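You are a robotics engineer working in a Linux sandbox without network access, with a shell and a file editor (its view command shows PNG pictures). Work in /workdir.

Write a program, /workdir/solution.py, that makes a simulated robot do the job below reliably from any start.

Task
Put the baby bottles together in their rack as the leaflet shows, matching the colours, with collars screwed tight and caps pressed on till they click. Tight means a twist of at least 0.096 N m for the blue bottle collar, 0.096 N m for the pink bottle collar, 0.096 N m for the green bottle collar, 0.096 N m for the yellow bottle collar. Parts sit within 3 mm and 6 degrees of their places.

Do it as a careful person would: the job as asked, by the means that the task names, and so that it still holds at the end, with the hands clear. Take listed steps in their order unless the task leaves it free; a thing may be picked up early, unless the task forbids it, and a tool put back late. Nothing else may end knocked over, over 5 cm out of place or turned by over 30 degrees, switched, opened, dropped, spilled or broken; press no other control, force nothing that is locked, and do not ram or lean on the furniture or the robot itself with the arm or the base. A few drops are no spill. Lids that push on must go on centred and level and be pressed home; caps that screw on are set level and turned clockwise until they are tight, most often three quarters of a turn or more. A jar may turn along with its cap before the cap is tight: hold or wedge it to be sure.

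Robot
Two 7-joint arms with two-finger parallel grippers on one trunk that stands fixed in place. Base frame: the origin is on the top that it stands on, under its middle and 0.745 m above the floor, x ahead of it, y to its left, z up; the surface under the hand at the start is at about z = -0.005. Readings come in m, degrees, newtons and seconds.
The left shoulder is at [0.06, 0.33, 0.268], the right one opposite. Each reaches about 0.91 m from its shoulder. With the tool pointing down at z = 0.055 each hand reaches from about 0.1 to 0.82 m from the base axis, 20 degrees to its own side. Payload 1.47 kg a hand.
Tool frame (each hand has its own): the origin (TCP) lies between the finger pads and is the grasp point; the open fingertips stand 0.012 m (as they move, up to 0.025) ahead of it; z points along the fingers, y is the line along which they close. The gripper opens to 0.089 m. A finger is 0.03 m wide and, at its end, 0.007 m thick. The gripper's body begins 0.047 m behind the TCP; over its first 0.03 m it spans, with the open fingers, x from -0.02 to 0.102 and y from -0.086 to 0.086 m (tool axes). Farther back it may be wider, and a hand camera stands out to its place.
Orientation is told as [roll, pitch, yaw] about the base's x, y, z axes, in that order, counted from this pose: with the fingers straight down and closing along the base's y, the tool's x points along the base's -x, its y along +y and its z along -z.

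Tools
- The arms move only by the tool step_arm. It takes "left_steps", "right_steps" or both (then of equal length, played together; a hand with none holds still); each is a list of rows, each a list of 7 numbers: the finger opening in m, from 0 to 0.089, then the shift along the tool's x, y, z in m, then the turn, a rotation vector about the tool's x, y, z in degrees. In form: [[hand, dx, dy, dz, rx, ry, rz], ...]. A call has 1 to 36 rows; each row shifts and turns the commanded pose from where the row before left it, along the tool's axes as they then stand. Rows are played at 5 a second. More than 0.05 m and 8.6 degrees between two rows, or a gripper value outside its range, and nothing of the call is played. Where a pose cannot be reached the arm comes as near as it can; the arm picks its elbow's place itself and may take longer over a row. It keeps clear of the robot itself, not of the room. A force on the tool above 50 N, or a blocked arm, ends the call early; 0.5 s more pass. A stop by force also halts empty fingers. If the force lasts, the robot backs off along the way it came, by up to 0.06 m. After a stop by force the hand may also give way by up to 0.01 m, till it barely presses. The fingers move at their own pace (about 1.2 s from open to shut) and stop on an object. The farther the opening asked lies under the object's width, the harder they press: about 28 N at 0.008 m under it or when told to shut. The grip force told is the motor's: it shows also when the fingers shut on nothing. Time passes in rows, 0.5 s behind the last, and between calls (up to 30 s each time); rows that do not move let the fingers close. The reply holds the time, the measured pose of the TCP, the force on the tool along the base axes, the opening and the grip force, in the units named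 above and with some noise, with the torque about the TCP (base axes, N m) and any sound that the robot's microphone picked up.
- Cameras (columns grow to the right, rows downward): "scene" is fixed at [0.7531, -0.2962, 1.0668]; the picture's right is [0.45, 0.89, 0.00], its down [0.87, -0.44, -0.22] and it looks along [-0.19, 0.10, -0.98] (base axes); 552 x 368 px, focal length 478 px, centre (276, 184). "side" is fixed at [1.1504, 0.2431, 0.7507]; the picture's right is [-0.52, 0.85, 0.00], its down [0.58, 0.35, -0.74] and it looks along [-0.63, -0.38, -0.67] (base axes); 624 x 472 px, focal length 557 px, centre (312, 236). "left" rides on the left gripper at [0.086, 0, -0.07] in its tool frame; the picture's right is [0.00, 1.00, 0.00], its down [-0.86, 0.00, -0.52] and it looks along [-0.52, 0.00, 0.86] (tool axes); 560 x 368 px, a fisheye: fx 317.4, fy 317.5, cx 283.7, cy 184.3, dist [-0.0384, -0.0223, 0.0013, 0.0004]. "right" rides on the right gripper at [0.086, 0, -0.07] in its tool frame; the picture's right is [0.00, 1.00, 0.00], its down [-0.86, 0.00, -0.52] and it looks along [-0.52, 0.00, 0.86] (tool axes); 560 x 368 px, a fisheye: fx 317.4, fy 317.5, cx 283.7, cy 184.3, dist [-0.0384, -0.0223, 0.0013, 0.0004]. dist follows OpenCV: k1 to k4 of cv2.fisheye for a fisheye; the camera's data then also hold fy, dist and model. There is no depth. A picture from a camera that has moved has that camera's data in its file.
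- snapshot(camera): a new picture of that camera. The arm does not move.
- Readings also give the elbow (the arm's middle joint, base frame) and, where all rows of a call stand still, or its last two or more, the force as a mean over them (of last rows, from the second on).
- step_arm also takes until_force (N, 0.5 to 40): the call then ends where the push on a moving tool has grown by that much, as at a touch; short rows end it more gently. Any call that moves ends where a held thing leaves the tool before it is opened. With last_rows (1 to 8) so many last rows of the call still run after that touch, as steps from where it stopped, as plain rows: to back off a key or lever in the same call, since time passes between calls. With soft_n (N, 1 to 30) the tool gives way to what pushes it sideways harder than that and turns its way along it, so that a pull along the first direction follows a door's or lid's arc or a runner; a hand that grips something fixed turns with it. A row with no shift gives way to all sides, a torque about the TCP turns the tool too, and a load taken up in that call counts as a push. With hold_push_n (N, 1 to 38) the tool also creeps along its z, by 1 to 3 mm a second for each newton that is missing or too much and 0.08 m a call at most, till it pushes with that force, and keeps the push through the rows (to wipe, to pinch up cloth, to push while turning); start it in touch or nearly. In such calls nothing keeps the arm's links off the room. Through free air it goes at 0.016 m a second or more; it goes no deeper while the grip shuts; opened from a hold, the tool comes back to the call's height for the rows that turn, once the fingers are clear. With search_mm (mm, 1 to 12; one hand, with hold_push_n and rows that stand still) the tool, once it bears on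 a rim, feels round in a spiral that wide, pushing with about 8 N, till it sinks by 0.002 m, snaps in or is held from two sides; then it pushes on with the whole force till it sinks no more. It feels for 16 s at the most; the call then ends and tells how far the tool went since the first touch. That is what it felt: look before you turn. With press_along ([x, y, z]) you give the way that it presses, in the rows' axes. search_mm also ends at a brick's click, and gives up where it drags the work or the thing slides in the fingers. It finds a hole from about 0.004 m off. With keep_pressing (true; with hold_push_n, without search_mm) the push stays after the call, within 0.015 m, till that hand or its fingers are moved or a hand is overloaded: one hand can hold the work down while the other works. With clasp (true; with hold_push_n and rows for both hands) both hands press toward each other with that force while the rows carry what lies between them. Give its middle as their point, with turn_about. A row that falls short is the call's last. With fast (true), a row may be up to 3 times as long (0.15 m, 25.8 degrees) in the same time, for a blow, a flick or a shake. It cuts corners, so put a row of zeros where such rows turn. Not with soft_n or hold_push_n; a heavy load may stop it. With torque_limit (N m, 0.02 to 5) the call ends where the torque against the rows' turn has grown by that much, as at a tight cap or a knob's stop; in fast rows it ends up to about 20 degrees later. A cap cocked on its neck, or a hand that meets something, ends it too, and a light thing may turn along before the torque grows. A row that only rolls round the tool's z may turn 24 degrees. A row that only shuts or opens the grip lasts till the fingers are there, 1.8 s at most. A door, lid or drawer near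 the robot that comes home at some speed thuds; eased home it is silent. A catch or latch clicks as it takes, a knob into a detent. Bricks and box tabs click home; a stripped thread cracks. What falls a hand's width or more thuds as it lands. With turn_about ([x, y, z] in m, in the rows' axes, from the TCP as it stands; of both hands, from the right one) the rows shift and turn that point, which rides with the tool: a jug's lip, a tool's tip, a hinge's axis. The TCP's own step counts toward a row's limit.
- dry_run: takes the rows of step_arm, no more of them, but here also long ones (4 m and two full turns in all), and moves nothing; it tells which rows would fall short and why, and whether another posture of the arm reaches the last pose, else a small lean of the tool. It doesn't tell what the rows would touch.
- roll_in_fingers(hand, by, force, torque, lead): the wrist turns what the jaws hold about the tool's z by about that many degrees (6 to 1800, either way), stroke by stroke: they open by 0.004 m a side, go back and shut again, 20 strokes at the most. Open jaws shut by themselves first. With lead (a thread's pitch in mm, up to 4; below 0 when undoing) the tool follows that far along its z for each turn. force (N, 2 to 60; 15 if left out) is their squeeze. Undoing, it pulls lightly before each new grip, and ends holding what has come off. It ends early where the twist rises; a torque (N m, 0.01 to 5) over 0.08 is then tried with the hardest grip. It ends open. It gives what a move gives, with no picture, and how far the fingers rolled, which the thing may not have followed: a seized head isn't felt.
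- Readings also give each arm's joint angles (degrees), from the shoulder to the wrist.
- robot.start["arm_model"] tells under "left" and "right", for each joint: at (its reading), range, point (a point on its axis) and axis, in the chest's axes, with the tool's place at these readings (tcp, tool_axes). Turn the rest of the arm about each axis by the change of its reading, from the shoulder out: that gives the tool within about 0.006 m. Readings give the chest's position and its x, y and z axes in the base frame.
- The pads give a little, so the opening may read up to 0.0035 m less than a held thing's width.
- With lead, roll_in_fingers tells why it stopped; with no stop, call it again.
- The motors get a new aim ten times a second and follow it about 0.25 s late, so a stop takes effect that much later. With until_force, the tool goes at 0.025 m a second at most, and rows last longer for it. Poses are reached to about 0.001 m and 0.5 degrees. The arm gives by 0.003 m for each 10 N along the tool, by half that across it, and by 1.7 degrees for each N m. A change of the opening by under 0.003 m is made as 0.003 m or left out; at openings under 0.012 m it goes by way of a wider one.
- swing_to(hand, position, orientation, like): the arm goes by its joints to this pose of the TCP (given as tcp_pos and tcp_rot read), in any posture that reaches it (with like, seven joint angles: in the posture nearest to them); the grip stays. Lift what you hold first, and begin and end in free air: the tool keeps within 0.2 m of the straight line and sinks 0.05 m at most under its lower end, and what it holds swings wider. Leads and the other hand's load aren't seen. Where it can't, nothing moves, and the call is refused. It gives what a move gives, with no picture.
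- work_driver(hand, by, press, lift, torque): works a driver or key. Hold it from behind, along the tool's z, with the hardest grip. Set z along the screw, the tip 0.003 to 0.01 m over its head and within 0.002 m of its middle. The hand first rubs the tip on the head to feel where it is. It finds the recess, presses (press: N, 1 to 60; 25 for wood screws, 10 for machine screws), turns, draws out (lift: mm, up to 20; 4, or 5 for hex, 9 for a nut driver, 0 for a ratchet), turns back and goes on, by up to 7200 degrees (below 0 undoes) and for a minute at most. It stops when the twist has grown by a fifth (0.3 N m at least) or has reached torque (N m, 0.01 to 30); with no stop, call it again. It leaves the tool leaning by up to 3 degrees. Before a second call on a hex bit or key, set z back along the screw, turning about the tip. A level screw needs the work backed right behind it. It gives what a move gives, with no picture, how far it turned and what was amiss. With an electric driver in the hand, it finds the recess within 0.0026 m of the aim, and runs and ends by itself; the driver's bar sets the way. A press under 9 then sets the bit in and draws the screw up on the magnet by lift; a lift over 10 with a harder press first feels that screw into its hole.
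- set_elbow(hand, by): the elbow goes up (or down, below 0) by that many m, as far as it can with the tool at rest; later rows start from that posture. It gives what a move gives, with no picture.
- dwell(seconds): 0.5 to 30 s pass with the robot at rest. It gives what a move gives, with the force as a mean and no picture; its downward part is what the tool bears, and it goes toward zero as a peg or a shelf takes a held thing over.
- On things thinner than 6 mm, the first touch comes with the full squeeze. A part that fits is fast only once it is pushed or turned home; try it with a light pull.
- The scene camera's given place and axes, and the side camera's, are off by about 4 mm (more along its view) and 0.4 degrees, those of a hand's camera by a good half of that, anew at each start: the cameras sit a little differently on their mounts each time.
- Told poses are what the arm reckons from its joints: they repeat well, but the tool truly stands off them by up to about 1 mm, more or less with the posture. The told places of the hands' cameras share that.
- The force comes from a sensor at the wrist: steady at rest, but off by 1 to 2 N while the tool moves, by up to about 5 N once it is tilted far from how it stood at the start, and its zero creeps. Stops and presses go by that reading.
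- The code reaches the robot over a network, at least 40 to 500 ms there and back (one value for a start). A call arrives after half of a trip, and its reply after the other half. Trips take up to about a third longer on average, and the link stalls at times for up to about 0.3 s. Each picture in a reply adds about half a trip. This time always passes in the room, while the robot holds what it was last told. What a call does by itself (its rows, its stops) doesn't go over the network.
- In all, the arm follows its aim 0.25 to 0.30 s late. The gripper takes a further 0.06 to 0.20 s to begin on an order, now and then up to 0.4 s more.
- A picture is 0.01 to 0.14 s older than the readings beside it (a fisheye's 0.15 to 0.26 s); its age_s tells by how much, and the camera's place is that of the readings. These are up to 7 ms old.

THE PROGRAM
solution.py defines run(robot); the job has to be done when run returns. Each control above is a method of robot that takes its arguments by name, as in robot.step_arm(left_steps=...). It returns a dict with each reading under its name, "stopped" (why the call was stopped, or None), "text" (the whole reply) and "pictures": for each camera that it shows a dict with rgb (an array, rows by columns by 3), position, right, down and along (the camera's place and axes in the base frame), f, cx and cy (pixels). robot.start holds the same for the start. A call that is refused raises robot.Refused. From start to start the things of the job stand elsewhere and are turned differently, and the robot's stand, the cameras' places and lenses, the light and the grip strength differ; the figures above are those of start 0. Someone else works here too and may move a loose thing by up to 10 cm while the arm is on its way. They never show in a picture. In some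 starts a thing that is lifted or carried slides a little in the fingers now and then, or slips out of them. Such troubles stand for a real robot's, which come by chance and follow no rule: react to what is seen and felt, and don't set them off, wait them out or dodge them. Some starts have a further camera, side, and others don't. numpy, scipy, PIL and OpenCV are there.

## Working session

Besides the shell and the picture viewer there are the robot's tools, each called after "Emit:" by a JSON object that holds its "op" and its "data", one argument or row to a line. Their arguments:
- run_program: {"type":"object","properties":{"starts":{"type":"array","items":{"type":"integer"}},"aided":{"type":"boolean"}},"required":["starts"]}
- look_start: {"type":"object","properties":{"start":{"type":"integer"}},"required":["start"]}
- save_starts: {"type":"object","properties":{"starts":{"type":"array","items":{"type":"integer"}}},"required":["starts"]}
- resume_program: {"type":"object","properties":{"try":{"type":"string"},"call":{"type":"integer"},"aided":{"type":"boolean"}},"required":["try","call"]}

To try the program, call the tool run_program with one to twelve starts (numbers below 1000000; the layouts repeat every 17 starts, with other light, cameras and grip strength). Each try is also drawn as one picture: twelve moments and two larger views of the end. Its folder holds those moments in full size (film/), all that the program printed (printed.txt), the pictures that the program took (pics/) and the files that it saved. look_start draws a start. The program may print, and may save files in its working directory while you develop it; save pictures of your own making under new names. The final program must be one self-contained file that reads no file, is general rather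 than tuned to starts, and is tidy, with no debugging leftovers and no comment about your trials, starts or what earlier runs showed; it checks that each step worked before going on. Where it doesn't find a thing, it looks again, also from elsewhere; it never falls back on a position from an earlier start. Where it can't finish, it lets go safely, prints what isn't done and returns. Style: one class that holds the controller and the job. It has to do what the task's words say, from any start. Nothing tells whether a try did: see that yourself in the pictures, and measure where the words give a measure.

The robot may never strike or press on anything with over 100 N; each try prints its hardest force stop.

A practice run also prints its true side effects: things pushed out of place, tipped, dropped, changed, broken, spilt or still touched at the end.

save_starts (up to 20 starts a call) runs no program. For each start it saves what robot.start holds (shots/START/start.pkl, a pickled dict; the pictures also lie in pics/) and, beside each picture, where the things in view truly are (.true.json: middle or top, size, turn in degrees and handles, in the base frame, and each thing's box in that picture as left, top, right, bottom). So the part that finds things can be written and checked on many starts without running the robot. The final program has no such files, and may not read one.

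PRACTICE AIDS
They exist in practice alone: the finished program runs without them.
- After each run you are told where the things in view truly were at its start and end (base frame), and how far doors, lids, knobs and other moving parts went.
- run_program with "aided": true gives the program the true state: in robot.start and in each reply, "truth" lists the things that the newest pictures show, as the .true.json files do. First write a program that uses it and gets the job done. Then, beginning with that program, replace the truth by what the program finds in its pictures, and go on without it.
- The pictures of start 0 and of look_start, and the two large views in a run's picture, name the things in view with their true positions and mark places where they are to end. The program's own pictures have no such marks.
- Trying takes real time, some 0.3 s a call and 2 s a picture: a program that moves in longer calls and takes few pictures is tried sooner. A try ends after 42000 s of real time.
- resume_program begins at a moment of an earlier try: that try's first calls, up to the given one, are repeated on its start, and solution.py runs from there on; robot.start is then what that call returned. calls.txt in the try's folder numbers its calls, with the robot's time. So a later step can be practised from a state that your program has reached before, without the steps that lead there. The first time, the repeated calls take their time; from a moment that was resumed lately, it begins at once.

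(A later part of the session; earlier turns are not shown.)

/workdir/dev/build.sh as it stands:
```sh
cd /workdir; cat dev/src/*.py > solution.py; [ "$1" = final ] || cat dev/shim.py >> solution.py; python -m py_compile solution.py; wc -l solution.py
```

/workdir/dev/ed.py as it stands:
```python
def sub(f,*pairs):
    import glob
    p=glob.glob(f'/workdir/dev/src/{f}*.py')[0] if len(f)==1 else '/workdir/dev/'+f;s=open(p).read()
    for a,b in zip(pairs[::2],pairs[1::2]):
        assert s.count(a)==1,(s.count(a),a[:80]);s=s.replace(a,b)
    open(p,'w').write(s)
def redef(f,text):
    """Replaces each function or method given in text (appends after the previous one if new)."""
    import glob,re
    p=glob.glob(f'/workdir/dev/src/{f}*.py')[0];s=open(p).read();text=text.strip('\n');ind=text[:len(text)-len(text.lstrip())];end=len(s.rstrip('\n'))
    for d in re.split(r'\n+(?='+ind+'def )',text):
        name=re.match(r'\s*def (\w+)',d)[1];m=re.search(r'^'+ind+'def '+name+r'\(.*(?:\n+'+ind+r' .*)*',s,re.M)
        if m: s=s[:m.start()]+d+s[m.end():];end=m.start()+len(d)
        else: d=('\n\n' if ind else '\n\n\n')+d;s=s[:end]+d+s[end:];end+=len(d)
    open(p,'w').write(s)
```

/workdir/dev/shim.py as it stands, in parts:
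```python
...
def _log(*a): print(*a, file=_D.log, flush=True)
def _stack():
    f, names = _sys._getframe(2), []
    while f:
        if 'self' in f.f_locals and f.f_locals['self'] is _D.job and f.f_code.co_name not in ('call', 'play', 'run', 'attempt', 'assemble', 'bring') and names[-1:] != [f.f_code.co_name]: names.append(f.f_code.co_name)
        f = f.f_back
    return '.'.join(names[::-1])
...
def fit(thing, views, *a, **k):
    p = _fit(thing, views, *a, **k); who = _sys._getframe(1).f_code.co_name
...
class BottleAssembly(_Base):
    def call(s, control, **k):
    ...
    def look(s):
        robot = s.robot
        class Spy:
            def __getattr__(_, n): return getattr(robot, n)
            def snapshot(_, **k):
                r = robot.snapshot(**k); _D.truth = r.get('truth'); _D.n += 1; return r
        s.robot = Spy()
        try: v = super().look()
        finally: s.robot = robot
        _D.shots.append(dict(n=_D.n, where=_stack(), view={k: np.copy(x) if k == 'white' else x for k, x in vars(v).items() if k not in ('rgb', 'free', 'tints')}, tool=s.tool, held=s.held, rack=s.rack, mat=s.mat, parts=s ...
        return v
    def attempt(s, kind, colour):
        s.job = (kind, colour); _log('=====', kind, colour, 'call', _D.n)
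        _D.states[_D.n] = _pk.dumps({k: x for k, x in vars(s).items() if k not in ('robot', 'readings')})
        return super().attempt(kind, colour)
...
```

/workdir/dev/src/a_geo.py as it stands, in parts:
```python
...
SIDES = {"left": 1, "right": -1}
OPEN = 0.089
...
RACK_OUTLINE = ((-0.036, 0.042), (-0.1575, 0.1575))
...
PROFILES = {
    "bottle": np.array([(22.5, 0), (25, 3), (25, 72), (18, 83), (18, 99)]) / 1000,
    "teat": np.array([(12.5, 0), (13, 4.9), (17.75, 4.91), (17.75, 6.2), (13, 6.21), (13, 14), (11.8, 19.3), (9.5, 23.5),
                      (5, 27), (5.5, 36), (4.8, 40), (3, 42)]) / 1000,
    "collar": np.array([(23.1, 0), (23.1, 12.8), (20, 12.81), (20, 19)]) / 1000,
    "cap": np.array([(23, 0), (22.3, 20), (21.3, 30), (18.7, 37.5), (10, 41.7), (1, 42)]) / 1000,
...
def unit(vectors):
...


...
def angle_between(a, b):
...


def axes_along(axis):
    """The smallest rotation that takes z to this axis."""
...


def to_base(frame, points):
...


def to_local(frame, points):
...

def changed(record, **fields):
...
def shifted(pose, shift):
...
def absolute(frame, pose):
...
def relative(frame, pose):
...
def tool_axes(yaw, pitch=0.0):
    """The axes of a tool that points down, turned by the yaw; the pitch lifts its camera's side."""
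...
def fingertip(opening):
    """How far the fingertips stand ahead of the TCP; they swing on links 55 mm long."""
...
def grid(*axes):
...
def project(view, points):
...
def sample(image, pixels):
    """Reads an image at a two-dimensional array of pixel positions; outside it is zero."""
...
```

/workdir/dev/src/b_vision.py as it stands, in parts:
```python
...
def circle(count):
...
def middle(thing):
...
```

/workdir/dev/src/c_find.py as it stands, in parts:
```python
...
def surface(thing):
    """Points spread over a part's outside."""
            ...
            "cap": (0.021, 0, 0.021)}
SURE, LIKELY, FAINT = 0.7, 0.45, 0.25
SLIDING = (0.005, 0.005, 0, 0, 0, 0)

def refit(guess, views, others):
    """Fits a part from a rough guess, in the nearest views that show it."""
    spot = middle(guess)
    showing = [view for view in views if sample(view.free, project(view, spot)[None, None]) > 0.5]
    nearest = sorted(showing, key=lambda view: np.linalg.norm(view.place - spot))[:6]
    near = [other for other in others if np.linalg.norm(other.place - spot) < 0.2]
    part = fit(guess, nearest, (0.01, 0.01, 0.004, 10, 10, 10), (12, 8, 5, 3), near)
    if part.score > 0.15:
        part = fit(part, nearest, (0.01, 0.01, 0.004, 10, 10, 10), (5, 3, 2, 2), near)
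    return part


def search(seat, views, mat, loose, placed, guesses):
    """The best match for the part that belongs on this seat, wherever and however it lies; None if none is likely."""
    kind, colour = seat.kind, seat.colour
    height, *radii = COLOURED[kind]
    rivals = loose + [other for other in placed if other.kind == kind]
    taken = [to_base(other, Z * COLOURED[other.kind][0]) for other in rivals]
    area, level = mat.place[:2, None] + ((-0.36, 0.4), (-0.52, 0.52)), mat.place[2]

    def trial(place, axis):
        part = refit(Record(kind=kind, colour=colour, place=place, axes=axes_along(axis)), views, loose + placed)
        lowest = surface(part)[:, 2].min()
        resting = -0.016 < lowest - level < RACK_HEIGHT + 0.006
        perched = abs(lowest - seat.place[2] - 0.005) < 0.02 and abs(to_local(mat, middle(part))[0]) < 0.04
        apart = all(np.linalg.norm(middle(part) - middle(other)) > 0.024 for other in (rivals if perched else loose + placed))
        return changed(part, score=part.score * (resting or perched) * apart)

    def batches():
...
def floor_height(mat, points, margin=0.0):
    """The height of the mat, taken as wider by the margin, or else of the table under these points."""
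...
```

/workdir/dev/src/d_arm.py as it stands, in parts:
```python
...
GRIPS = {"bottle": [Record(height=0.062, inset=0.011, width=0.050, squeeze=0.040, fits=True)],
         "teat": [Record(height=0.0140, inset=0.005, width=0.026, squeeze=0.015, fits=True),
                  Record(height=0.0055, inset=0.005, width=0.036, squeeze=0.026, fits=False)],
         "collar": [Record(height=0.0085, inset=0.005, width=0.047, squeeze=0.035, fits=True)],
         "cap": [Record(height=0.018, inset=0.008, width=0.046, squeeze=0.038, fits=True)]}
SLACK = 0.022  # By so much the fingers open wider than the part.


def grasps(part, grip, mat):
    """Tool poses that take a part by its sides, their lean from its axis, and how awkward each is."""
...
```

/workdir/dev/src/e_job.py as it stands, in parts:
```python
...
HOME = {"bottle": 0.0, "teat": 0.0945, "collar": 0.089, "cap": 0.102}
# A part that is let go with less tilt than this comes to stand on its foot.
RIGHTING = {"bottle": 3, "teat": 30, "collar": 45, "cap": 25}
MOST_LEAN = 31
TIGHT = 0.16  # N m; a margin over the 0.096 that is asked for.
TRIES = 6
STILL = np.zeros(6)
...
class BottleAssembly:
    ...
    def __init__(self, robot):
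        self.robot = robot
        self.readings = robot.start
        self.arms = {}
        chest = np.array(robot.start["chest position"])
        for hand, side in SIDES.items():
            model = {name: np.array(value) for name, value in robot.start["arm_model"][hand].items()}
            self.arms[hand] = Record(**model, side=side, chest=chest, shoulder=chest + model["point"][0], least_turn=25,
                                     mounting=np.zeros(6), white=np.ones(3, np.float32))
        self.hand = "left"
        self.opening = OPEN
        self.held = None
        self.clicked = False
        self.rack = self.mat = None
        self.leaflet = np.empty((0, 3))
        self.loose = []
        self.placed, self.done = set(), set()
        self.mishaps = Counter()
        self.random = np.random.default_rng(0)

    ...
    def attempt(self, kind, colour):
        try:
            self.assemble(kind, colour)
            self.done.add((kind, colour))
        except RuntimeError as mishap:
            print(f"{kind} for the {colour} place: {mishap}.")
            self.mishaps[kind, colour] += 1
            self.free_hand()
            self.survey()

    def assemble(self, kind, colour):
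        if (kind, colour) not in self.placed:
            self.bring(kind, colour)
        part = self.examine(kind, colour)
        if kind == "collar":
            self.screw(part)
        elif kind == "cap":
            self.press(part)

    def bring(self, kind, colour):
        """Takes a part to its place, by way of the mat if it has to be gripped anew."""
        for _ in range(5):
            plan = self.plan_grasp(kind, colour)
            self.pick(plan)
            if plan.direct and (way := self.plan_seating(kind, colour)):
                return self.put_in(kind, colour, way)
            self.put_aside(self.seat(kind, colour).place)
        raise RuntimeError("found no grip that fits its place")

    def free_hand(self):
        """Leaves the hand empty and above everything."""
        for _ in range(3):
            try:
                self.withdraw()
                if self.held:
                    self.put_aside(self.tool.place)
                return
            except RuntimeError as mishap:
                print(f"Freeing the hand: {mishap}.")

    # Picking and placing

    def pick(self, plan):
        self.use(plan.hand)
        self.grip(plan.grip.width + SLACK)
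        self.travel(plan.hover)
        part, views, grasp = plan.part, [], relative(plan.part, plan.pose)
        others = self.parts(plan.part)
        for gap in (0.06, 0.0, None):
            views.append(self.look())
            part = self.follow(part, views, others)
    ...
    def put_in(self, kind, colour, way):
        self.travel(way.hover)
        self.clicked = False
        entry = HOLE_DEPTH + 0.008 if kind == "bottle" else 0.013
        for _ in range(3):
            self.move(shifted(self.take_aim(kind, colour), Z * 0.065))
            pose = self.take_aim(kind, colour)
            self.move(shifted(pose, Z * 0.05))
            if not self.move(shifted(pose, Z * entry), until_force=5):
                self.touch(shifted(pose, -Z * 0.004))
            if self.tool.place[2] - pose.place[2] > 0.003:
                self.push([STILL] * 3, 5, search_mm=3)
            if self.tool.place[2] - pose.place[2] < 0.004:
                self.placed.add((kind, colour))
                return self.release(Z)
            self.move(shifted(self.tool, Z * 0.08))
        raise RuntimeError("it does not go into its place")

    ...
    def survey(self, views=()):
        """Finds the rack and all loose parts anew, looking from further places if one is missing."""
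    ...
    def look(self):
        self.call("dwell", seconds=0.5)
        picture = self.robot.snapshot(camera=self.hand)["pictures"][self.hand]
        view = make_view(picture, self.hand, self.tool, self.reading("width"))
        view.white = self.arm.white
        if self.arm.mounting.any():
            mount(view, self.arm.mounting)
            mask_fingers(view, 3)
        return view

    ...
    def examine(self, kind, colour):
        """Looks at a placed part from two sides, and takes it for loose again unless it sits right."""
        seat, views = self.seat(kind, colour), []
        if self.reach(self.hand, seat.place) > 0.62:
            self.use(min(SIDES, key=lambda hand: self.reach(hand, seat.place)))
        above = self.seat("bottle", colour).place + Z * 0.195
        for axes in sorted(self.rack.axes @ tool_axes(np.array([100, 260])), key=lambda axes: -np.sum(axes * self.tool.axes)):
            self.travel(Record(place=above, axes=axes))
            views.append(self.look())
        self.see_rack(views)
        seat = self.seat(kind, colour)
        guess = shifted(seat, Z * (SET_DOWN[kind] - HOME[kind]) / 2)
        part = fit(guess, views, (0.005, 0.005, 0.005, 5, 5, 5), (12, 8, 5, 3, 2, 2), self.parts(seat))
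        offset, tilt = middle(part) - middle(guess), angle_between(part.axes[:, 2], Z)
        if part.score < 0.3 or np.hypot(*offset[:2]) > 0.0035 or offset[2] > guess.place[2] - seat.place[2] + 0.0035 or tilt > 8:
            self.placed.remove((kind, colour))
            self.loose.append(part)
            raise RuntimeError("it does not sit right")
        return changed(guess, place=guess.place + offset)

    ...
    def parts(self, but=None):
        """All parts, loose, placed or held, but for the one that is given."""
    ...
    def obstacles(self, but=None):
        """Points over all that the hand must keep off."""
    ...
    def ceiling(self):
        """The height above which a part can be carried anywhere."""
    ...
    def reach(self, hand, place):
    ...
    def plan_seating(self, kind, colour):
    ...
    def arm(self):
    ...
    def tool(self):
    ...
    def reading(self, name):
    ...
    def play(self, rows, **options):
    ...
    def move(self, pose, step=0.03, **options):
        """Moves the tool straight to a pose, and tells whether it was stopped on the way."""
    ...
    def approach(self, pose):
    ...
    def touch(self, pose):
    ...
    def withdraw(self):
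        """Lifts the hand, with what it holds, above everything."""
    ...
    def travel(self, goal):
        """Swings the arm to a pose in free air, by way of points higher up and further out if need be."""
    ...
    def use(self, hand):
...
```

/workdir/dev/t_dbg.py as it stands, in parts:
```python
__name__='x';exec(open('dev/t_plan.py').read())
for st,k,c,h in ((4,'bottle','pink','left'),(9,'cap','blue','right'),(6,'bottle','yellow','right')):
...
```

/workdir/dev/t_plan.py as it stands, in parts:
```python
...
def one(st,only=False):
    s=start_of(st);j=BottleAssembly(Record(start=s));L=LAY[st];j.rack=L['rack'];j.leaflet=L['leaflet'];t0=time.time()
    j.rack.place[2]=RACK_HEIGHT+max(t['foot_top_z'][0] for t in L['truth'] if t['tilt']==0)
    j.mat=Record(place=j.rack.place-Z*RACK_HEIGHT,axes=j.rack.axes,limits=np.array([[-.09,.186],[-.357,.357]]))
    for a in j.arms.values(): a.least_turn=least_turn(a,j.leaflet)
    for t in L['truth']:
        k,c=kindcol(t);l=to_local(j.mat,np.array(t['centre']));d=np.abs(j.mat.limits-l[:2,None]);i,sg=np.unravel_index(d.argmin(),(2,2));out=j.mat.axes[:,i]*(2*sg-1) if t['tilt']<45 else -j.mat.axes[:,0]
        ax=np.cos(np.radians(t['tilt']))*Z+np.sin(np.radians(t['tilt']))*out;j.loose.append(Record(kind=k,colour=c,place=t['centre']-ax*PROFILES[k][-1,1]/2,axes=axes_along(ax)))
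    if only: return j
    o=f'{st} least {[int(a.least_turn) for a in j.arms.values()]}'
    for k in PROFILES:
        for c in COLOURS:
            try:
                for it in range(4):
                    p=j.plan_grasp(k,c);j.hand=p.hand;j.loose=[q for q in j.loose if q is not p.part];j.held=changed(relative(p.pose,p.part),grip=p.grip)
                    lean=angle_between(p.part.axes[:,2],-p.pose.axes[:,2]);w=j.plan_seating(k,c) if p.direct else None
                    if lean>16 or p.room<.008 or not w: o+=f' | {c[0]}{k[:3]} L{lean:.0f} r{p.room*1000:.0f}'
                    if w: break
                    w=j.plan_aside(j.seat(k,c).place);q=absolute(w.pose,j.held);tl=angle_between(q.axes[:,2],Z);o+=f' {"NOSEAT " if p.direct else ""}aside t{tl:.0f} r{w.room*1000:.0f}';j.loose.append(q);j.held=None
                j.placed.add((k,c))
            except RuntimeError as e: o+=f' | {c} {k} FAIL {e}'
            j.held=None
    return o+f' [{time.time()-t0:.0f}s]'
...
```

View /workdir/dev/z.png

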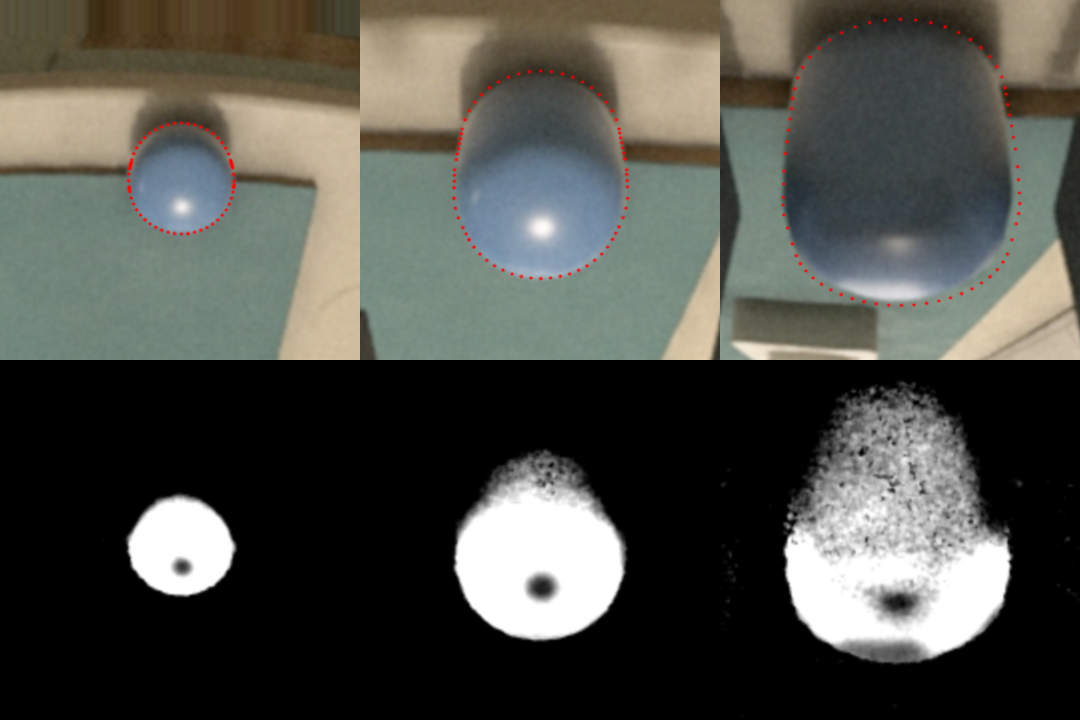

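```bash
cd /workdir; export OMP_NUM_THREADS=1 OPENBLAS_NUM_THREADS=1; python - <<'E'
exec(open('dev/ed.py').read())
sub('c','SURE, LIKELY, FAINT = 0.7, 0.45, 0.25','''# Scores at which a thing is surely or likely found, and under which it is gone from where it was.
SURE, LIKELY = 0.7, 0.45
GONE = {"rack": 0.35, "bottle": 0.35, "teat": 0.33, "collar": 0.3, "cap": 0.13}''')
redef('c','''
def nearest_views(views, spot):
    showing = [view for view in views if sample(view.free, project(view, spot)[None, None]) > 0.5]
    return sorted(showing, key=lambda view: np.linalg.norm(view.place - spot))[:6]
''')
s=open('dev/src/c_find.py').read()
i=s.index('def nearest_views');d=s[i:].strip('\n');s=s[:i].rstrip('\n')+'\n';s=s.replace('def refit(',d+'\n\n\ndef refit(');open('dev/src/c_find.py','w').write(s)
redef('c','''
def refit(guess, views, others):
    """Fits a part from a rough guess, in the nearest views that show it."""
    part = changed(guess, views=nearest_views(views, middle(guess)))
    near = [other for other in others if np.linalg.norm(other.place - middle(guess)) < 0.2]
    part = fit(part, part.views, (0.01, 0.01, 0.004, 10, 10, 10), (12, 8, 5, 3), near)
    if part.score > 0.15:
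        part = fit(part, part.views, (0.01, 0.01, 0.004, 10, 10, 10), (5, 3, 2, 2), near)
    return part


def settle(part, views, mat, others):
    """Rests a part on the mat or the table: upright, if the views bear that out as well as its fitted tilt."""
    if (np.abs(to_local(mat, middle(part))[:2]) < np.max(RACK_OUTLINE, axis=1)).all():
        return part
    for _ in range(2):
        points = surface(part)
        gap = np.min(points[:, 2] - floor_height(mat, points, -0.004))
        if abs(gap) > 0.007:
            return part
        part = fit(shifted(part, -Z * gap), views, (0.005, 0.005, 0, 3, 3, 3), (4, 2, 2), others)
    if angle_between(part.axes[:, 2], Z) > 16:
        return part
    foot = np.append(middle(part)[:2], floor_height(mat, middle(part)))
    upright = fit(changed(part, place=foot, axes=np.eye(3)), views, SLIDING, (4, 2, 2), others)
    levels = floor_height(mat, upright.place + circle(16) * (PROFILES[part.kind][:, 0].max() - 0.003))
    return upright if upright.score > (0.92 if np.ptp(levels) else 0.75) * part.score else part
''')
redef('e','''
    def assemble(self, kind, colour):
        if (kind, colour) not in self.placed:
            self.bring(kind, colour)
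        part = self.examine(kind, colour)
        if kind == "collar":
            self.screw(part, self.seat(kind, colour))
        elif kind == "cap":
            self.press(part)

    def bring(self, kind, colour):
        """Takes a part to its place, by way of the mat if it has to be gripped anew."""
        seat = self.seat(kind, colour)
        for _ in range(5):
            plan = self.choose(seat, self.mishaps[kind, colour])
            self.pick(plan)
            if plan.direct and (way := self.plan_seating(kind, colour)):
                return self.put_in(kind, colour, way)
            self.put_aside(seat)
            self.survey()
        raise RuntimeError("found no grip that fits its place")

    def free_hand(self, seat):
        """Leaves the hand empty and above everything."""
        for _ in range(3):
            try:
                if not self.held:
                    self.grip(min(max(self.opening, self.reading("width") + 0.012), OPEN))
                self.withdraw()
                if self.held:
                    self.put_aside(seat)
                return
            except RuntimeError as mishap:
                print(f"Freeing the hand: {mishap}.")

    def pick(self, plan):
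        self.use(plan.hand)
        self.grip(plan.grip.width + SLACK)
        self.travel(plan.hover)
        part, views, others = plan.part, [], self.parts(plan.part)
        for gap in (0.06, 0.0, 0.0):
            views.append(self.look())
            part = self.follow(part, views, others)
            pose = shifted(plan.pose, to_base(part, Z * plan.grip.height) - to_base(plan.part, Z * plan.grip.height))
            if np.linalg.norm(pose.place - self.tool.place) > 0.002:
                self.approach(shifted(pose, plan.up * gap))
        self.grip(plan.grip.squeeze)
        self.loose = [other for other in self.loose if other is not plan.part]
        self.held = in_fingers(relative(self.tool, part), plan.grip)
        self.move(shifted(self.tool, plan.up * 0.02), 0.007)
        self.move(changed(self.tool, place=plan.hover.place))

    def put_aside(self, seat):
        """Sets the held part on a free spot of the mat, as near upright as the grip allows."""
        self.see_held(self.look())
        way = self.plan_aside(seat)
        self.travel(way.hover)
        if not self.move(shifted(way.pose, Z * 0.02), until_force=6):
            self.touch(shifted(way.pose, -Z * 0.005))
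        self.loose.append(let_go(absolute(self.tool, self.held), self.mat))
        self.release(SLACK)

    def release(self, slack):
        width, self.held = self.held.grip.width, None
        self.grip(width + slack)
        self.move(shifted(self.tool, Z * 0.03), 0.01)
        self.withdraw()

    def screw(self, collar, seat):
        """Runs the collar down by its upper ring and tightens it; one that binds too high is backed off first."""
        for _ in range(10):
            height = collar.place[2]
            binds = self.twist(collar, 288, 24, 8) > 0.04 or collar.place[2] > height - 0.001
            if binds and self.tighten(collar):
                if collar.place[2] < seat.place[2] + 0.0025:
                    self.grip(0.056)
                    return self.withdraw()
                self.twist(collar, -288, -12, 18)
        raise RuntimeError("the collar does not come tight")

    def tighten(self, collar):
        """Tells whether the collar takes the full torque; where the bottle turns along, it is pressed down harder."""
        for force in (23, 30, 38):
            torque = self.twist(collar, 60, 3, force, torque_limit=TIGHT)
            if not 0.06 < torque < 0.85 * TIGHT:
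                return torque > 0.06
        return False

    def grip_ring(self, collar, wound):
        """Grips the collar's upper ring, with the wrist wound back from its middle by so many degrees."""
        self.grip(0.054)
        back = self.reading("joint angles")[6] * self.arm.side - wound
        self.play(np.tile(np.r_[0, 0, -0.004, 0, 0, back] / 14, (14, 1)))
        upright = axes_along(-self.tool.axes[:, 2]).T @ self.tool.axes
        for height in RING_GRIP + np.array([0, 0.003, -0.003]):
            self.approach(Record(place=collar.place + Z * (height + 0.004), axes=upright))
            self.approach(Record(place=collar.place + Z * height, axes=upright))
            self.grip(0.03)
            if abs(self.reading("width") - 0.040) < 0.003:
                return
            self.grip(0.054)
        raise RuntimeError("the fingers miss the collar's ring")

    def twist(self, collar, degrees, pace, force, **options):
        """Turns the collar by one stroke under a push, notes how it sinks, and gives the torque that it took."""
        self.grip_ring(collar, degrees / 2)
        self.push(5, force)
        zero = self.reading("torque")[2]
        stopped = self.play([np.r_[STILL[:5], pace]] * int(degrees / pace), hold_push_n=force, **options)
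        torque = TIGHT if stopped and "torque" in self.readings["stopped"] else self.reading("torque")[2] - zero
        self.ease()
        collar.place = np.append(collar.place[:2], self.tool.place[2] - RING_GRIP)
        return torque

    def press(self, cap):
        """Presses on the cap's top with shut fingers until it clicks."""
        top = changed(self.tool, place=middle(cap) + Z * (0.021 + fingertip(0)))
        self.move(shifted(top, Z * 0.02))
        self.grip(0)
        self.move(shifted(top, Z * 0.008))
        if not self.touch(shifted(top, -Z * 0.006)):
            raise RuntimeError("the fingers do not meet the cap")
        for force in (24, 31, 38):
            self.push(8, force)
            if self.clicked:
                break
        self.ease()
        self.withdraw()
        if not self.clicked:
            raise RuntimeError("the cap does not click")

    def follow(self, part, views, others):
        """Refines a part's pose as the hand nears it, and makes sure that it is still there."""
        latest = fit(part, views[-1:], SLIDING, (8, 5, 3, 2, 2), others)
        shift = np.linalg.norm(latest.place - part.place)
        if latest.score < GONE[part.kind] or shift > 0.008:
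            raise RuntimeError("it is no longer where it was")
        if shift > 0.004:
            latest.views, views[:-1] = [], []
        every = latest.views[:4] + views[-2:]
        part = settle(fit(latest, every, (0.002, 0.002, 0.002, 2, 2, 2), (5, 3, 2, 2), others), every, self.mat, others)
        return fit(part, views, SLIDING, (4, 2, 2), others)

    def see_held(self, view):
        """Notes how the part sits in the fingers if it slid or turned there."""
        axes, closing = self.tool.axes, self.held.axes[1]
        squeezed = max(1 - self.reading("width") / self.held.grip.width, 0)
        part = changed(absolute(self.tool, self.held), squash=np.eye(3) - squeezed * np.outer(closing, closing))
        kept = fit(part, [view], (0.0005, 0.0005, 0.0005, 0, 0, 0), (3, 2, 2), axes=axes)
        slid = fit(part, [view], (0.005, 0.001, 0.005, 0, 8, 0), (20, 14, 8, 5, 3, 2, 2), axes=axes)
        if slid.score > kept.score + 0.2:
            self.held = changed(relative(self.tool, slid), squash=np.eye(3))

    def see_rack(self, views):
        near, far = (fit(self.rack, views, (0.005, 0.005, 0, 0, 0, 2), reaches, self.parts())
                     for reaches in ((4, 3, 2, 2), (16, 10, 6, 3, 2, 2)))
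        rack = far if far.score > near.score + 0.1 else near
        if rack.score < GONE["rack"]:
            raise RuntimeError("the rack is no longer where it was")
        self.rack = rack

    def plan_grasp(self, part, seat, mishaps=0):
        """The best way to take a part that is bound for this seat; after mishaps others get a chance."""
        plans = []
        for grip in GRIPS[part.kind]:
            poses, leans, costs = grasps(part, grip, self.mat)
            if not len(costs):
                continue
            costs = costs + self.random.uniform(0, 8 * mishaps, len(costs))
            closing = poses.axes[:, :, 1]
            ups = unit(unit(Z - closing * closing[:, 2:]) - poses.axes[:, :, 2])
            rise = max(self.ceiling() - surface(part)[:, 2].min(), 0.07)
            for hand in SIDES:
                direct = grip.fits & (leans < MOST_LEAN) & (self.reach(hand, seat.place) < 0.66 + 0.003 * leans)
                extra = 60 * ~direct + 2 * (hand != self.hand)
                if way := self.plan(hand, poses, costs + extra, grip.width + SLACK, ups, rise, part):
                    plans.append(changed(way, part=part, grip=grip, direct=direct[way.index], lean=leans[way.index]))
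        return min(plans, key=lambda plan: plan.cost, default=None)

    def choose(self, seat, mishaps):
        """A way to take a loose part that belongs on this seat."""
        candidates = [part for part in self.loose if (part.kind, part.colour) == (seat.kind, seat.colour)]
        for part in sorted(candidates, key=lambda part: part.place[1]):
            if plan := self.plan_grasp(part, seat, mishaps):
                return plan
        raise RuntimeError("there is no room to grip it" if candidates else "it is not to be seen")

    def plan_aside(self, seat):
        """A way to stand the held part on the mat, or else to lay it down, so that the next grip is a better one."""
        held, spots = self.held, self.free_spots(seat)
        indices, yaws, tilts = grid(np.arange(len(spots)), np.arange(0, 360, 15), [*range(-45, 46, 5), -90, 90]).T
        pitches = np.degrees(np.arctan2(held.axes[0, 2], -held.axes[2, 2])) + tilts
        standing = np.abs(tilts) <= RIGHTING[held.kind]
        axes = tool_axes(yaws, pitches)
        places = spots[indices] - axes @ middle(held)
        places[:, 2] = self.mat.place[2] - (axes[:, 2] @ surface(held).T).min(axis=1)
        slants = angle_between(axes[:, :, 2], -Z)
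        costs = 4 * indices + np.where(standing, np.abs(tilts), 200) + 1.5 * np.maximum(slants - 45, 0)
        left, ways = (slants < 63) & (standing | (np.abs(tilts) == 90)), []
        while len(ways) < 16 and left.any():
            way = self.plan(self.hand, Record(place=places[left], axes=axes[left]), costs[left], held.grip.width + SLACK,
                            rise=self.ceiling() - self.mat.place[2])
            if not way:
                break
            ways.append(way)
            best = np.flatnonzero(left)[way.index]
            after = self.plan_grasp(let_go(absolute(way.pose, held), self.mat), seat)
            if after and after.room > 0.008 and (after.direct or after.lean < 55 and not standing[best]):
                return way
            left &= (indices != indices[best]) | (np.cos(np.radians(yaws - yaws[best])) < 0.8) & ~standing[best]
        if not ways:
            raise RuntimeError("there is no room to set it down")
        return ways[0]

    def free_spots(self, seat):
        """Spots on the mat that this hand and the one nearest the seat can reach, the roomiest and handiest first."""
        taker = min(SIDES, key=lambda hand: self.reach(hand, seat.place))
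        spots = to_base(self.mat, grid(*(np.arange(low + 0.04, high - 0.035, 0.015) for low, high in self.mat.limits), [0]))
        free = cdist(spots[:, :2], self.obstacles()[:, :2]).min(axis=1)
        costs = (2000 * np.maximum(0.075 - free, 0) + 100 * np.abs(self.reach(taker, spots) - 0.5)
                 + 1000 * np.maximum(np.maximum(self.reach(self.hand, spots), self.reach(taker, spots)) - 0.66, 0))
        chosen = []
        for i in np.argsort(costs):
            if free[i] > 0.04 and all(np.linalg.norm(spots[i] - spots[j]) > 0.05 for j in chosen):
                chosen.append(i)
        return spots[chosen[:8]]
''')
sub('e','self.free_hand()','self.free_hand(self.seat(kind, colour))',
'return self.release(Z)','return self.release(0.012)',
'self.push([STILL] * 3, 5, search_mm=3)','''self.play([STILL] * 3, hold_push_n=5, search_mm=3, press_along=(-self.tool.axes[2]).tolist())
                self.ease()''',
'MOST_LEAN = 31\n','MOST_LEAN = 31\nRING_GRIP = 0.0368  # The TCP\'s height over a collar\'s foot when the fingertips rest on the step under its upper ring.\n',
'if part.score < 0.3 or np.hypot(*offset[:2]) > 0.0035 or','if part.score < 0.3 or np.hypot(*offset[:2]) > 0.005 or')
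redef('e','''
    def push(self, rows, force):
        self.play([STILL] * rows, hold_push_n=force, press_along=(-self.give() @ self.tool.axes).tolist())

    def give(self):
        """The way in which the arm gives under a straight push down: up, and somewhat away from the shoulder."""
        return unit(Z + 0.3 * unit((self.tool.place - self.arm.shoulder) * (1, 1, 0)))

    def ease(self):
        """Backs off until the hand bears no more."""
        for _ in range(6):
            force = self.reading("contact_force")[2] - self.unloaded
            if force < 2:
                return
            self.move(shifted(self.tool, self.give() * 0.00055 * force), 0.004)
''')
sub('e','''        self.call("dwell", seconds=0.5)
''','''        self.call("dwell", seconds=0.5)
        self.unloaded = self.reading("contact_force")[2]
''','        self.clicked = False\n        self.rack','        self.clicked = False\n        self.unloaded = 0.0\n        self.rack',
'''# A part that is let go with less tilt than this comes to stand on its foot.
RIGHTING = {"bottle": 3, "teat": 30, "collar": 45, "cap": 25}
''','')
redef('d','''
def in_fingers(part, grip):
    """A part's pose in the tool frame once the closing fingers have centred it and squared it to their pads."""
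    axes = axes_along(unit(part.axes[:, 2] * (1, 0, 1)))
    return changed(part, place=to_base(part, Z * grip.height) * (1, 0, 1) - axes[:, 2] * grip.height, axes=axes, grip=grip)


def let_go(part, mat):
    """How a part comes to rest when it is let go on the mat."""
    if angle_between(part.axes[:, 2], Z) > RIGHTING[part.kind] + 5:
        return part
    return changed(part, place=np.append(part.place[:2], mat.place[2]), axes=np.eye(3))
''')
sub('d','SLACK = 0.022  # By so much the fingers open wider than the part.\n','''SLACK = 0.022  # By so much the fingers open wider than the part.
# A part that is let go with less tilt than this comes to stand on its foot.
RIGHTING = {"bottle": 3, "teat": 30, "collar": 45, "cap": 25}
''')
sub('t_plan.py',"p=j.plan_grasp(k,c);","p=j.choose(j.seat(k,c),0);","changed(relative(p.pose,p.part),grip=p.grip)","in_fingers(relative(p.pose,p.part),p.grip)","j.plan_aside(j.seat(k,c).place);q=absolute(w.pose,j.held)","j.plan_aside(j.seat(k,c));q=let_go(absolute(w.pose,j.held),j.mat)")
sub('shim.py',"held=s.held, rack=s.rack, mat=s.mat, parts=s.parts(),","held=s.held and _bare(s.held), rack=s.rack, mat=s.mat, parts=[_bare(p) for p in s.parts()],",
"_pk.dumps({k: x for k, x in vars(s).items() if k not in ('robot', 'readings')})","_pk.dumps({k: [_bare(p) for p in x] if k == 'loose' else x and _bare(x) if k == 'held' else x for k, x in vars(s).items() if k not in ('robot', 'readings')})",
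"def _stack():","def _bare(p): return changed(p, views=[])\ndef _stack():")
E
time python dev/t_plan.py
```

```text
0 least [-90, -90] | ycol L23 r18 [12s]
1 least [-90, -3] [13s]
2 least [-90, -90] | pcol L0 r6 [14s]
3 least [11, -90] [16s]
4 least [-90, -90] | pbot L105 r18 aside t90 r18 | pbot L30 r10 | ybot L52 r6 aside t0 r18 [17s]
5 least [-90, -90] [10s]
6 least [-42, -90] | bbot L82 r10 aside t90 r18 | bbot L45 r15 aside t0 r18 | ybot L75 r18 aside t90 r18 | ybot L45 r12 aside t0 r16 [13s]
7 least [-90, 12] | pbot L90 r14 aside t90 r18 | pbot L52 r10 aside t0 r18 [14s]
8 least [-90, -90] [9s]
9 least [-90, -48] | pbot L15 r18 NOSEAT aside t0 r18 | blue cap FAIL there is no room to grip it [12s]
10 least [-90, -90] | ycol L22 r12 [12s]
11 least [-28, -2] [14s]
12 least [-90, -90] | bcap L23 r18 [11s]
13 least [-90, -90] | ptea L38 r18 aside t0 r18 [11s]
14 least [-90, -90] | gbot L82 r8 aside t90 r18 | gbot L53 r18 aside t0 r18 | ptea L0 r7 [18s]
15 least [-90, 1] [10s]
16 least [2, -90] | gtea L30 r18 [10s]
real	1m52.369s
user	3m33.611s
sys	0m1.024s
```

```bash
cd /workdir; python - <<'E'
exec(open('dev/ed.py').read())
sub('e','force, torque_limit=TIGHT)\n            if not 0.06','force)\n            if not 0.06','pace, force, **options):','pace, force):','hold_push_n=force, **options)','hold_push_n=force, torque_limit=TIGHT)')
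E
sh dev/build.sh; cat > dev/mon.sh <<'E'
while true; do echo "$(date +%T) $(free -m | awk '/Mem/{print $3}') MB; $(ps -eo rss,pcpu,comm | awk '/python/{n++; s+=$1; c+=$2} END{print n, s/1024, c}')"; sleep 60; done
E
nohup setsid sh dev/mon.sh > dev/mon.txt 2>&1 &
```

```text
1369 solution.py
```

Emit:
{"op": "run_program", "data": {
  "starts": [0,1,2,3,4,6],
  "aided": true
}}

```text
start 0: the program ran to its end; ended at 1822 s after 1028 calls; force stops 0; side effects: none; picture: runs/016_start0/film.png
truly, at the start (base frame, m): blue baby bottle middle [0.398, -0.36, 0.054], turned -20.0 degrees; bottle teat middle [0.649, -0.471, 0.016], turned -109.0 degrees; pink baby bottle middle [0.729, 0.12, 0.054], turned 67.0 degrees; bottle teat middle [0.624, -0.151, 0.025], turned -141.0 degrees; green baby bottle middle [0.61, 0.101, 0.054], turned 37.0 degrees; bottle teat middle [0.634, -0.075, 0.025], turned -163.0 degrees; yellow baby bottle middle [0.707, -0.321, 0.045], turned -22.0 degrees; bottle teat middle [0.718, -0.241, 0.016], turned 175.0 degrees; blue bottle collar middle [0.679, -0.008, 0.014], turned 168.0 degrees; blue bottle cap middle [0.391, -0.465, 0.023], turned -25.0 degrees; pink bottle collar middle [0.398, -0.201, 0.014], turned -152.0 degrees; pink bottle cap middle [0.389, 0.225, 0.016], turned 108.0 degrees; green bottle collar middle [0.573, -0.246, 0.014], turned -99.0 degrees; green bottle cap middle [0.563, -0.476, 0.025], turned -19.0 degrees; yellow bottle collar middle [0.781, -0.02, 0.005], turned -142.0 degrees; yellow bottle cap middle [0.749, -0.102, 0.016], turned 97.0 degrees
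truly, at the end (base frame, m): blue baby bottle middle [0.482, -0.226, 0.059], turned -22.0 degrees; bottle teat middle [0.482, -0.225, 0.125], turned -167.0 degrees; pink baby bottle middle [0.502, -0.15, 0.059], turned -178.0 degrees; bottle teat middle [0.54, 0.001, 0.125], turned -166.0 degrees; green baby bottle middle [0.522, -0.075, 0.059], turned -107.0 degrees; bottle teat middle [0.522, -0.074, 0.125], turned 148.0 degrees; yellow baby bottle middle [0.54, 0.001, 0.059], turned -27.0 degrees; bottle teat middle [0.501, -0.15, 0.125], turned 80.0 degrees; blue bottle collar middle [0.482, -0.226, 0.107], turned 138.0 degrees; blue bottle cap middle [0.482, -0.226, 0.132], turned -42.0 degrees; pink bottle collar middle [0.502, -0.15, 0.107], turned 20.0 degrees; pink bottle cap middle [0.502, -0.15, 0.132], turned -33.0 degrees; green bottle collar middle [0.522, -0.075, 0.107], turned -103.0 degrees; green bottle cap middle [0.522, -0.075, 0.132], turned 134.0 degrees; yellow bottle collar middle [0.54, 0.001, 0.107], turned 78.0 degrees; yellow bottle cap middle [0.54, 0.001, 0.132], turned 155.0 degrees
teat for the green place: it does not go into its place.
cap for the blue place: it does not sit right.
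cap for the green place: it does not sit right.
cap for the green place: it does not sit right.
All four bottles are put together.
[2009s real, cpu 69]

start 1: the program ran to its end; ended at 1336 s after 775 calls; force stops 0; side effects: none; picture: runs/016_start1/film.png
truly, at the start (base frame, m): blue baby bottle middle [0.501, -0.407, 0.053], turned -129.0 degrees; bottle teat middle [0.639, -0.433, 0.016], turned -25.0 degrees; pink baby bottle middle [0.448, 0.224, 0.053], turned 87.0 degrees; bottle teat middle [0.552, -0.147, 0.025], turned -135.0 degrees; green baby bottle middle [0.382, -0.051, 0.053], turned -131.0 degrees; bottle teat middle [0.567, -0.019, 0.025], turned 2.0 degrees; yellow baby bottle middle [0.354, -0.334, 0.053], turned -136.0 degrees; bottle teat middle [0.617, 0.118, 0.025], turned 109.0 degrees; blue bottle collar middle [0.575, 0.042, 0.013], turned -26.0 degrees; blue bottle cap middle [0.349, -0.235, 0.025], turned -69.0 degrees; pink bottle collar middle [0.563, -0.323, 0.013], turned -80.0 degrees; pink bottle cap middle [0.669, -0.139, 0.02], turned 6.0 degrees; green bottle collar middle [0.57, -0.081, 0.013], turned -95.0 degrees; green bottle cap middle [0.676, -0.223, 0.016], turned -105.0 degrees; yellow bottle collar middle [0.61, 0.284, 0.01], turned 93.0 degrees; yellow bottle cap middle [0.696, 0.042, 0.021], turned 132.0 degrees
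truly, at the end (base frame, m): blue baby bottle middle [0.452, -0.185, 0.058], turned -22.0 degrees; bottle teat middle [0.452, -0.184, 0.125], turned 6.0 degrees; pink baby bottle middle [0.465, -0.108, 0.058], turned -140.0 degrees; bottle teat middle [0.465, -0.108, 0.125], turned 164.0 degrees; green baby bottle middle [0.477, -0.031, 0.058], turned 138.0 degrees; bottle teat middle [0.478, -0.031, 0.125], turned -16.0 degrees; yellow baby bottle middle [0.49, 0.045, 0.058], turned 154.0 degrees; bottle teat middle [0.49, 0.045, 0.125], turned -121.0 degrees; blue bottle collar middle [0.452, -0.185, 0.107], turned 178.0 degrees; blue bottle cap middle [0.452, -0.185, 0.131], turned 20.0 degrees; pink bottle collar middle [0.465, -0.108, 0.107], turned -144.0 degrees; pink bottle cap middle [0.465, -0.108, 0.131], turned 86.0 degrees; green bottle collar middle [0.477, -0.031, 0.107], turned -74.0 degrees; green bottle cap middle [0.477, -0.031, 0.131], turned -46.0 degrees; yellow bottle collar middle [0.49, 0.045, 0.107], turned 137.0 degrees; yellow bottle cap middle [0.49, 0.045, 0.131], turned 53.0 degrees
bottle for the blue place: it slipped out of the fingers.
All four bottles are put together.
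[1459s real, cpu 54]

start 2: the program ran to its end; ended at 1421 s after 846 calls; force stops 0; side effects: none; picture: runs/016_start2/film.png
truly, at the start (base frame, m): blue baby bottle middle [0.533, -0.166, 0.057], turned -91.0 degrees; bottle teat middle [0.664, 0.156, 0.02], turned -108.0 degrees; pink baby bottle middle [0.341, 0.24, 0.057], turned -171.0 degrees; bottle teat middle [0.531, 0.086, 0.029], turned -103.0 degrees; green baby bottle middle [0.544, 0.31, 0.057], turned 72.0 degrees; bottle teat middle [0.585, 0.1, 0.029], turned 97.0 degrees; yellow baby bottle middle [0.676, -0.224, 0.057], turned 119.0 degrees; bottle teat middle [0.391, 0.364, 0.029], turned -76.0 degrees; blue bottle collar middle [0.538, 0.221, 0.017], turned 20.0 degrees; blue bottle cap middle [0.652, -0.317, 0.024], turned 18.0 degrees; pink bottle collar middle [0.383, -0.041, 0.017], turned 161.0 degrees; pink bottle cap middle [0.522, 0.392, 0.029], turned -172.0 degrees; green bottle collar middle [0.565, -0.065, 0.017], turned -131.0 degrees; green bottle cap middle [0.406, -0.288, 0.029], turned 108.0 degrees; yellow bottle collar middle [0.583, 0.423, 0.015], turned -87.0 degrees; yellow bottle cap middle [0.652, 0.259, 0.02], turned -55.0 degrees
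truly, at the end (base frame, m): blue baby bottle middle [0.469, -0.074, 0.062], turned 174.0 degrees; bottle teat middle [0.451, 0.082, 0.129], turned 121.0 degrees; pink baby bottle middle [0.46, 0.004, 0.062], turned 32.0 degrees; bottle teat middle [0.469, -0.074, 0.129], turned -173.0 degrees; green baby bottle middle [0.452, 0.082, 0.062], turned -70.0 degrees; bottle teat middle [0.46, 0.003, 0.129], turned 69.0 degrees; yellow baby bottle middle [0.441, 0.159, 0.062], turned 50.0 degrees; bottle teat middle [0.441, 0.158, 0.129], turned 44.0 degrees; blue bottle collar middle [0.469, -0.074, 0.11], turned 171.0 degrees; blue bottle cap middle [0.469, -0.074, 0.135], turned 46.0 degrees; pink bottle collar middle [0.46, 0.004, 0.11], turned 34.0 degrees; pink bottle cap middle [0.46, 0.004, 0.135], turned 88.0 degrees; green bottle collar middle [0.452, 0.082, 0.11], turned -143.0 degrees; green bottle cap middle [0.452, 0.082, 0.135], turned 80.0 degrees; yellow bottle collar middle [0.441, 0.159, 0.11], turned -13.0 degrees; yellow bottle cap middle [0.441, 0.159, 0.135], turned -134.0 degrees
collar for the blue place: it is no longer where it was.
cap for the green place: it does not sit right.
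All four bottles are put together.
[1588s real, cpu 61]

start 3: the program ran to its end; ended at 1322 s after 753 calls; force stops 0; side effects: none; picture: runs/016_start3/film.png
truly, at the start (base frame, m): blue baby bottle middle [0.576, -0.173, 0.049], turned -26.0 degrees; bottle teat middle [0.683, -0.075, 0.012], turned 100.0 degrees; pink baby bottle middle [0.449, 0.455, 0.049], turned -134.0 degrees; bottle teat middle [0.556, 0.075, 0.021], turned -43.0 degrees; green baby bottle middle [0.525, 0.33, 0.049], turned -90.0 degrees; bottle teat middle [0.529, 0.158, 0.021], turned 61.0 degrees; yellow baby bottle middle [0.499, -0.239, 0.049], turned 52.0 degrees; bottle teat middle [0.553, 0.469, 0.012], turned -19.0 degrees; blue bottle collar middle [0.449, 0.3, 0.009], turned -14.0 degrees; blue bottle cap middle [0.375, -0.133, 0.019], turned 128.0 degrees; pink bottle collar middle [0.668, -0.146, 0.009], turned 40.0 degrees; pink bottle cap middle [0.356, 0.461, 0.016], turned 21.0 degrees; green bottle collar middle [0.546, -0.01, 0.009], turned 108.0 degrees; green bottle cap middle [0.629, 0.098, 0.018], turned 18.0 degrees; yellow bottle collar middle [0.609, 0.186, 0.006], turned 41.0 degrees; yellow bottle cap middle [0.321, 0.194, 0.021], turned -44.0 degrees
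truly, at the end (base frame, m): blue baby bottle middle [0.453, -0.026, 0.054], turned -85.0 degrees; bottle teat middle [0.454, -0.027, 0.121], turned 20.0 degrees; pink baby bottle middle [0.438, 0.049, 0.054], turned -18.0 degrees; bottle teat middle [0.438, 0.05, 0.121], turned -143.0 degrees; green baby bottle middle [0.421, 0.126, 0.054], turned 41.0 degrees; bottle teat middle [0.421, 0.125, 0.121], turned -28.0 degrees; yellow baby bottle middle [0.405, 0.2, 0.054], turned 65.0 degrees; bottle teat middle [0.404, 0.2, 0.121], turned 153.0 degrees; blue bottle collar middle [0.453, -0.026, 0.103], turned 112.0 degrees; blue bottle cap middle [0.453, -0.026, 0.127], turned 50.0 degrees; pink bottle collar middle [0.438, 0.049, 0.103], turned -18.0 degrees; pink bottle cap middle [0.438, 0.049, 0.127], turned -149.0 degrees; green bottle collar middle [0.421, 0.126, 0.103], turned 52.0 degrees; green bottle cap middle [0.421, 0.126, 0.127], turned -53.0 degrees; yellow bottle collar middle [0.405, 0.2, 0.103], turned -122.0 degrees; yellow bottle cap middle [0.405, 0.2, 0.127], turned -164.0 degrees
All four bottles are put together.
[1520s real, cpu 64]

start 4: the program ran to its end; ended at 1635 s after 896 calls; force stops 0; side effects: none; picture: runs/016_start4/film.png
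truly, at the start (base frame, m): blue baby bottle middle [0.487, -0.223, 0.05], turned -135.0 degrees; bottle teat middle [0.665, -0.333, 0.016], turned -34.0 degrees; pink baby bottle middle [0.263, 0.359, 0.016], turned 92.0 degrees; bottle teat middle [0.606, 0.036, 0.021], turned -108.0 degrees; green baby bottle middle [0.445, 0.26, 0.05], turned 85.0 degrees; bottle teat middle [0.565, 0.096, 0.021], turned 15.0 degrees; yellow baby bottle middle [0.361, -0.205, 0.039], turned -11.0 degrees; bottle teat middle [0.588, 0.349, 0.021], turned -74.0 degrees; blue bottle collar middle [0.593, 0.194, 0.01], turned -2.0 degrees; blue bottle cap middle [0.727, -0.323, 0.012], turned -86.0 degrees; pink bottle collar middle [0.562, -0.18, 0.01], turned 97.0 degrees; pink bottle cap middle [0.688, 0.277, 0.012], turned 39.0 degrees; green bottle collar middle [0.629, -0.056, 0.01], turned 89.0 degrees; green bottle cap middle [0.73, -0.193, 0.012], turned -155.0 degrees; yellow bottle collar middle [0.353, 0.238, 0.008], turned -166.0 degrees; yellow bottle cap middle [0.68, 0.148, 0.012], turned 51.0 degrees
truly, at the end (base frame, m): blue baby bottle middle [0.494, -0.088, 0.055], turned 149.0 degrees; bottle teat middle [0.494, -0.088, 0.121], turned -57.0 degrees; pink baby bottle middle [0.486, -0.012, 0.055], turned 112.0 degrees; bottle teat middle [0.486, -0.013, 0.121], turned -100.0 degrees; green baby bottle middle [0.476, 0.066, 0.055], turned -136.0 degrees; bottle teat middle [0.476, 0.067, 0.121], turned -58.0 degrees; yellow baby bottle middle [0.468, 0.142, 0.055], turned -172.0 degrees; bottle teat middle [0.469, 0.142, 0.121], turned -140.0 degrees; blue bottle collar middle [0.494, -0.088, 0.103], turned 138.0 degrees; blue bottle cap middle [0.494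, -0.088, 0.128], turned 14.0 degrees; pink bottle collar middle [0.486, -0.012, 0.103], turned 145.0 degrees; pink bottle cap middle [0.486, -0.012, 0.128], turned -38.0 degrees; green bottle collar middle [0.476, 0.066, 0.103], turned 13.0 degrees; green bottle cap middle [0.476, 0.066, 0.128], turned -75.0 degrees; yellow bottle collar middle [0.468, 0.142, 0.103], turned -34.0 degrees; yellow bottle cap middle [0.468, 0.142, 0.128], turned -29.0 degrees
teat for the yellow place: it turned in the fingers.
All four bottles are put together.
[1651s real, cpu 67]

start 6: the program ran to its end; ended at 2227 s after 1274 calls; force stops 0; side effects: none; picture: runs/016_start6/film.png
truly, at the start (base frame, m): blue baby bottle middle [0.352, -0.223, 0.016], turned -80.0 degrees; bottle teat middle [0.684, -0.147, 0.021], turned -7.0 degrees; pink baby bottle middle [0.409, 0.159, 0.05], turned 8.0 degrees; bottle teat middle [0.661, 0.038, 0.021], turned 92.0 degrees; green baby bottle middle [0.323, 0.335, 0.041], turned -94.0 degrees; bottle teat middle [0.591, 0.035, 0.021], turned -42.0 degrees; yellow baby bottle middle [0.372, -0.36, 0.016], turned 94.0 degrees; bottle teat middle [0.641, 0.429, 0.016], turned -44.0 degrees; blue bottle collar middle [0.634, 0.252, 0.01], turned 141.0 degrees; blue bottle cap middle [0.509, -0.325, 0.02], turned 88.0 degrees; pink bottle collar middle [0.496, -0.185, 0.01], turned -147.0 degrees; pink bottle cap middle [0.387, 0.259, 0.019], turned -117.0 degrees; green bottle collar middle [0.667, -0.078, 0.01], turned 72.0 degrees; green bottle cap middle [0.661, -0.29, 0.021], turned 174.0 degrees; yellow bottle collar middle [0.624, 0.333, 0.01], turned -108.0 degrees; yellow bottle cap middle [0.448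, 0.383, 0.021], turned -172.0 degrees
truly, at the end (base frame, m): blue baby bottle middle [0.513, -0.075, 0.055], turned -116.0 degrees; bottle teat middle [0.513, -0.074, 0.121], turned -79.0 degrees; pink baby bottle middle [0.508, 0.002, 0.055], turned -168.0 degrees; bottle teat middle [0.508, 0.001, 0.121], turned 38.0 degrees; green baby bottle middle [0.502, 0.08, 0.055], turned -33.0 degrees; bottle teat middle [0.502, 0.081, 0.121], turned 8.0 degrees; yellow baby bottle middle [0.615, 0.063, 0.025], turned 11.0 degrees; bottle teat middle [0.641, 0.429, 0.016], turned -44.0 degrees; blue bottle collar middle [0.513, -0.075, 0.103], turned -57.0 degrees; blue bottle cap middle [0.513, -0.075, 0.128], turned -93.0 degrees; pink bottle collar middle [0.508, 0.002, 0.103], turned 70.0 degrees; pink bottle cap middle [0.508, 0.002, 0.128], turned 153.0 degrees; green bottle collar middle [0.502, 0.08, 0.103], turned -70.0 degrees; green bottle cap middle [0.502, 0.08, 0.128], turned -97.0 degrees; yellow bottle collar middle [0.624, 0.333, 0.01], turned -108.0 degrees; yellow bottle cap middle [0.448, 0.383, 0.021], turned -172.0 degrees
bottle for the yellow place: the robot refused a move (it found no way there; nothing moved).
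Freeing the hand: the robot refused a move (it found no way there; nothing moved).
Freeing the hand: the robot refused a move (it found no way there; nothing moved).
Freeing the hand: the robot refused a move (it found no way there; nothing moved).
!! 630.7 survey.look_from.grip ['heard: thud']
bottle for the yellow place: there is no room to grip it.
bottle for the yellow place: there is no room to grip it.
bottle for the yellow place: there is no room to grip it.
bottle for the yellow place: there is no room to grip it.
bottle for the yellow place: there is no room to grip it.
teat for the pink place: it does not sit right.
teat for the green place: it is no longer where it was.
teat for the pink place: it is no longer where it was.
teat for the green place: it is no longer where it was.
teat for the pink place: it is no longer where it was.
teat for the green place: it is no longer where it was.
collar for the blue place: it is no longer where it was.
Not done: bottle for the yellow place, teat for the yellow place, collar for the yellow place, cap for the yellow place.
[2580s real, cpu 349]
```

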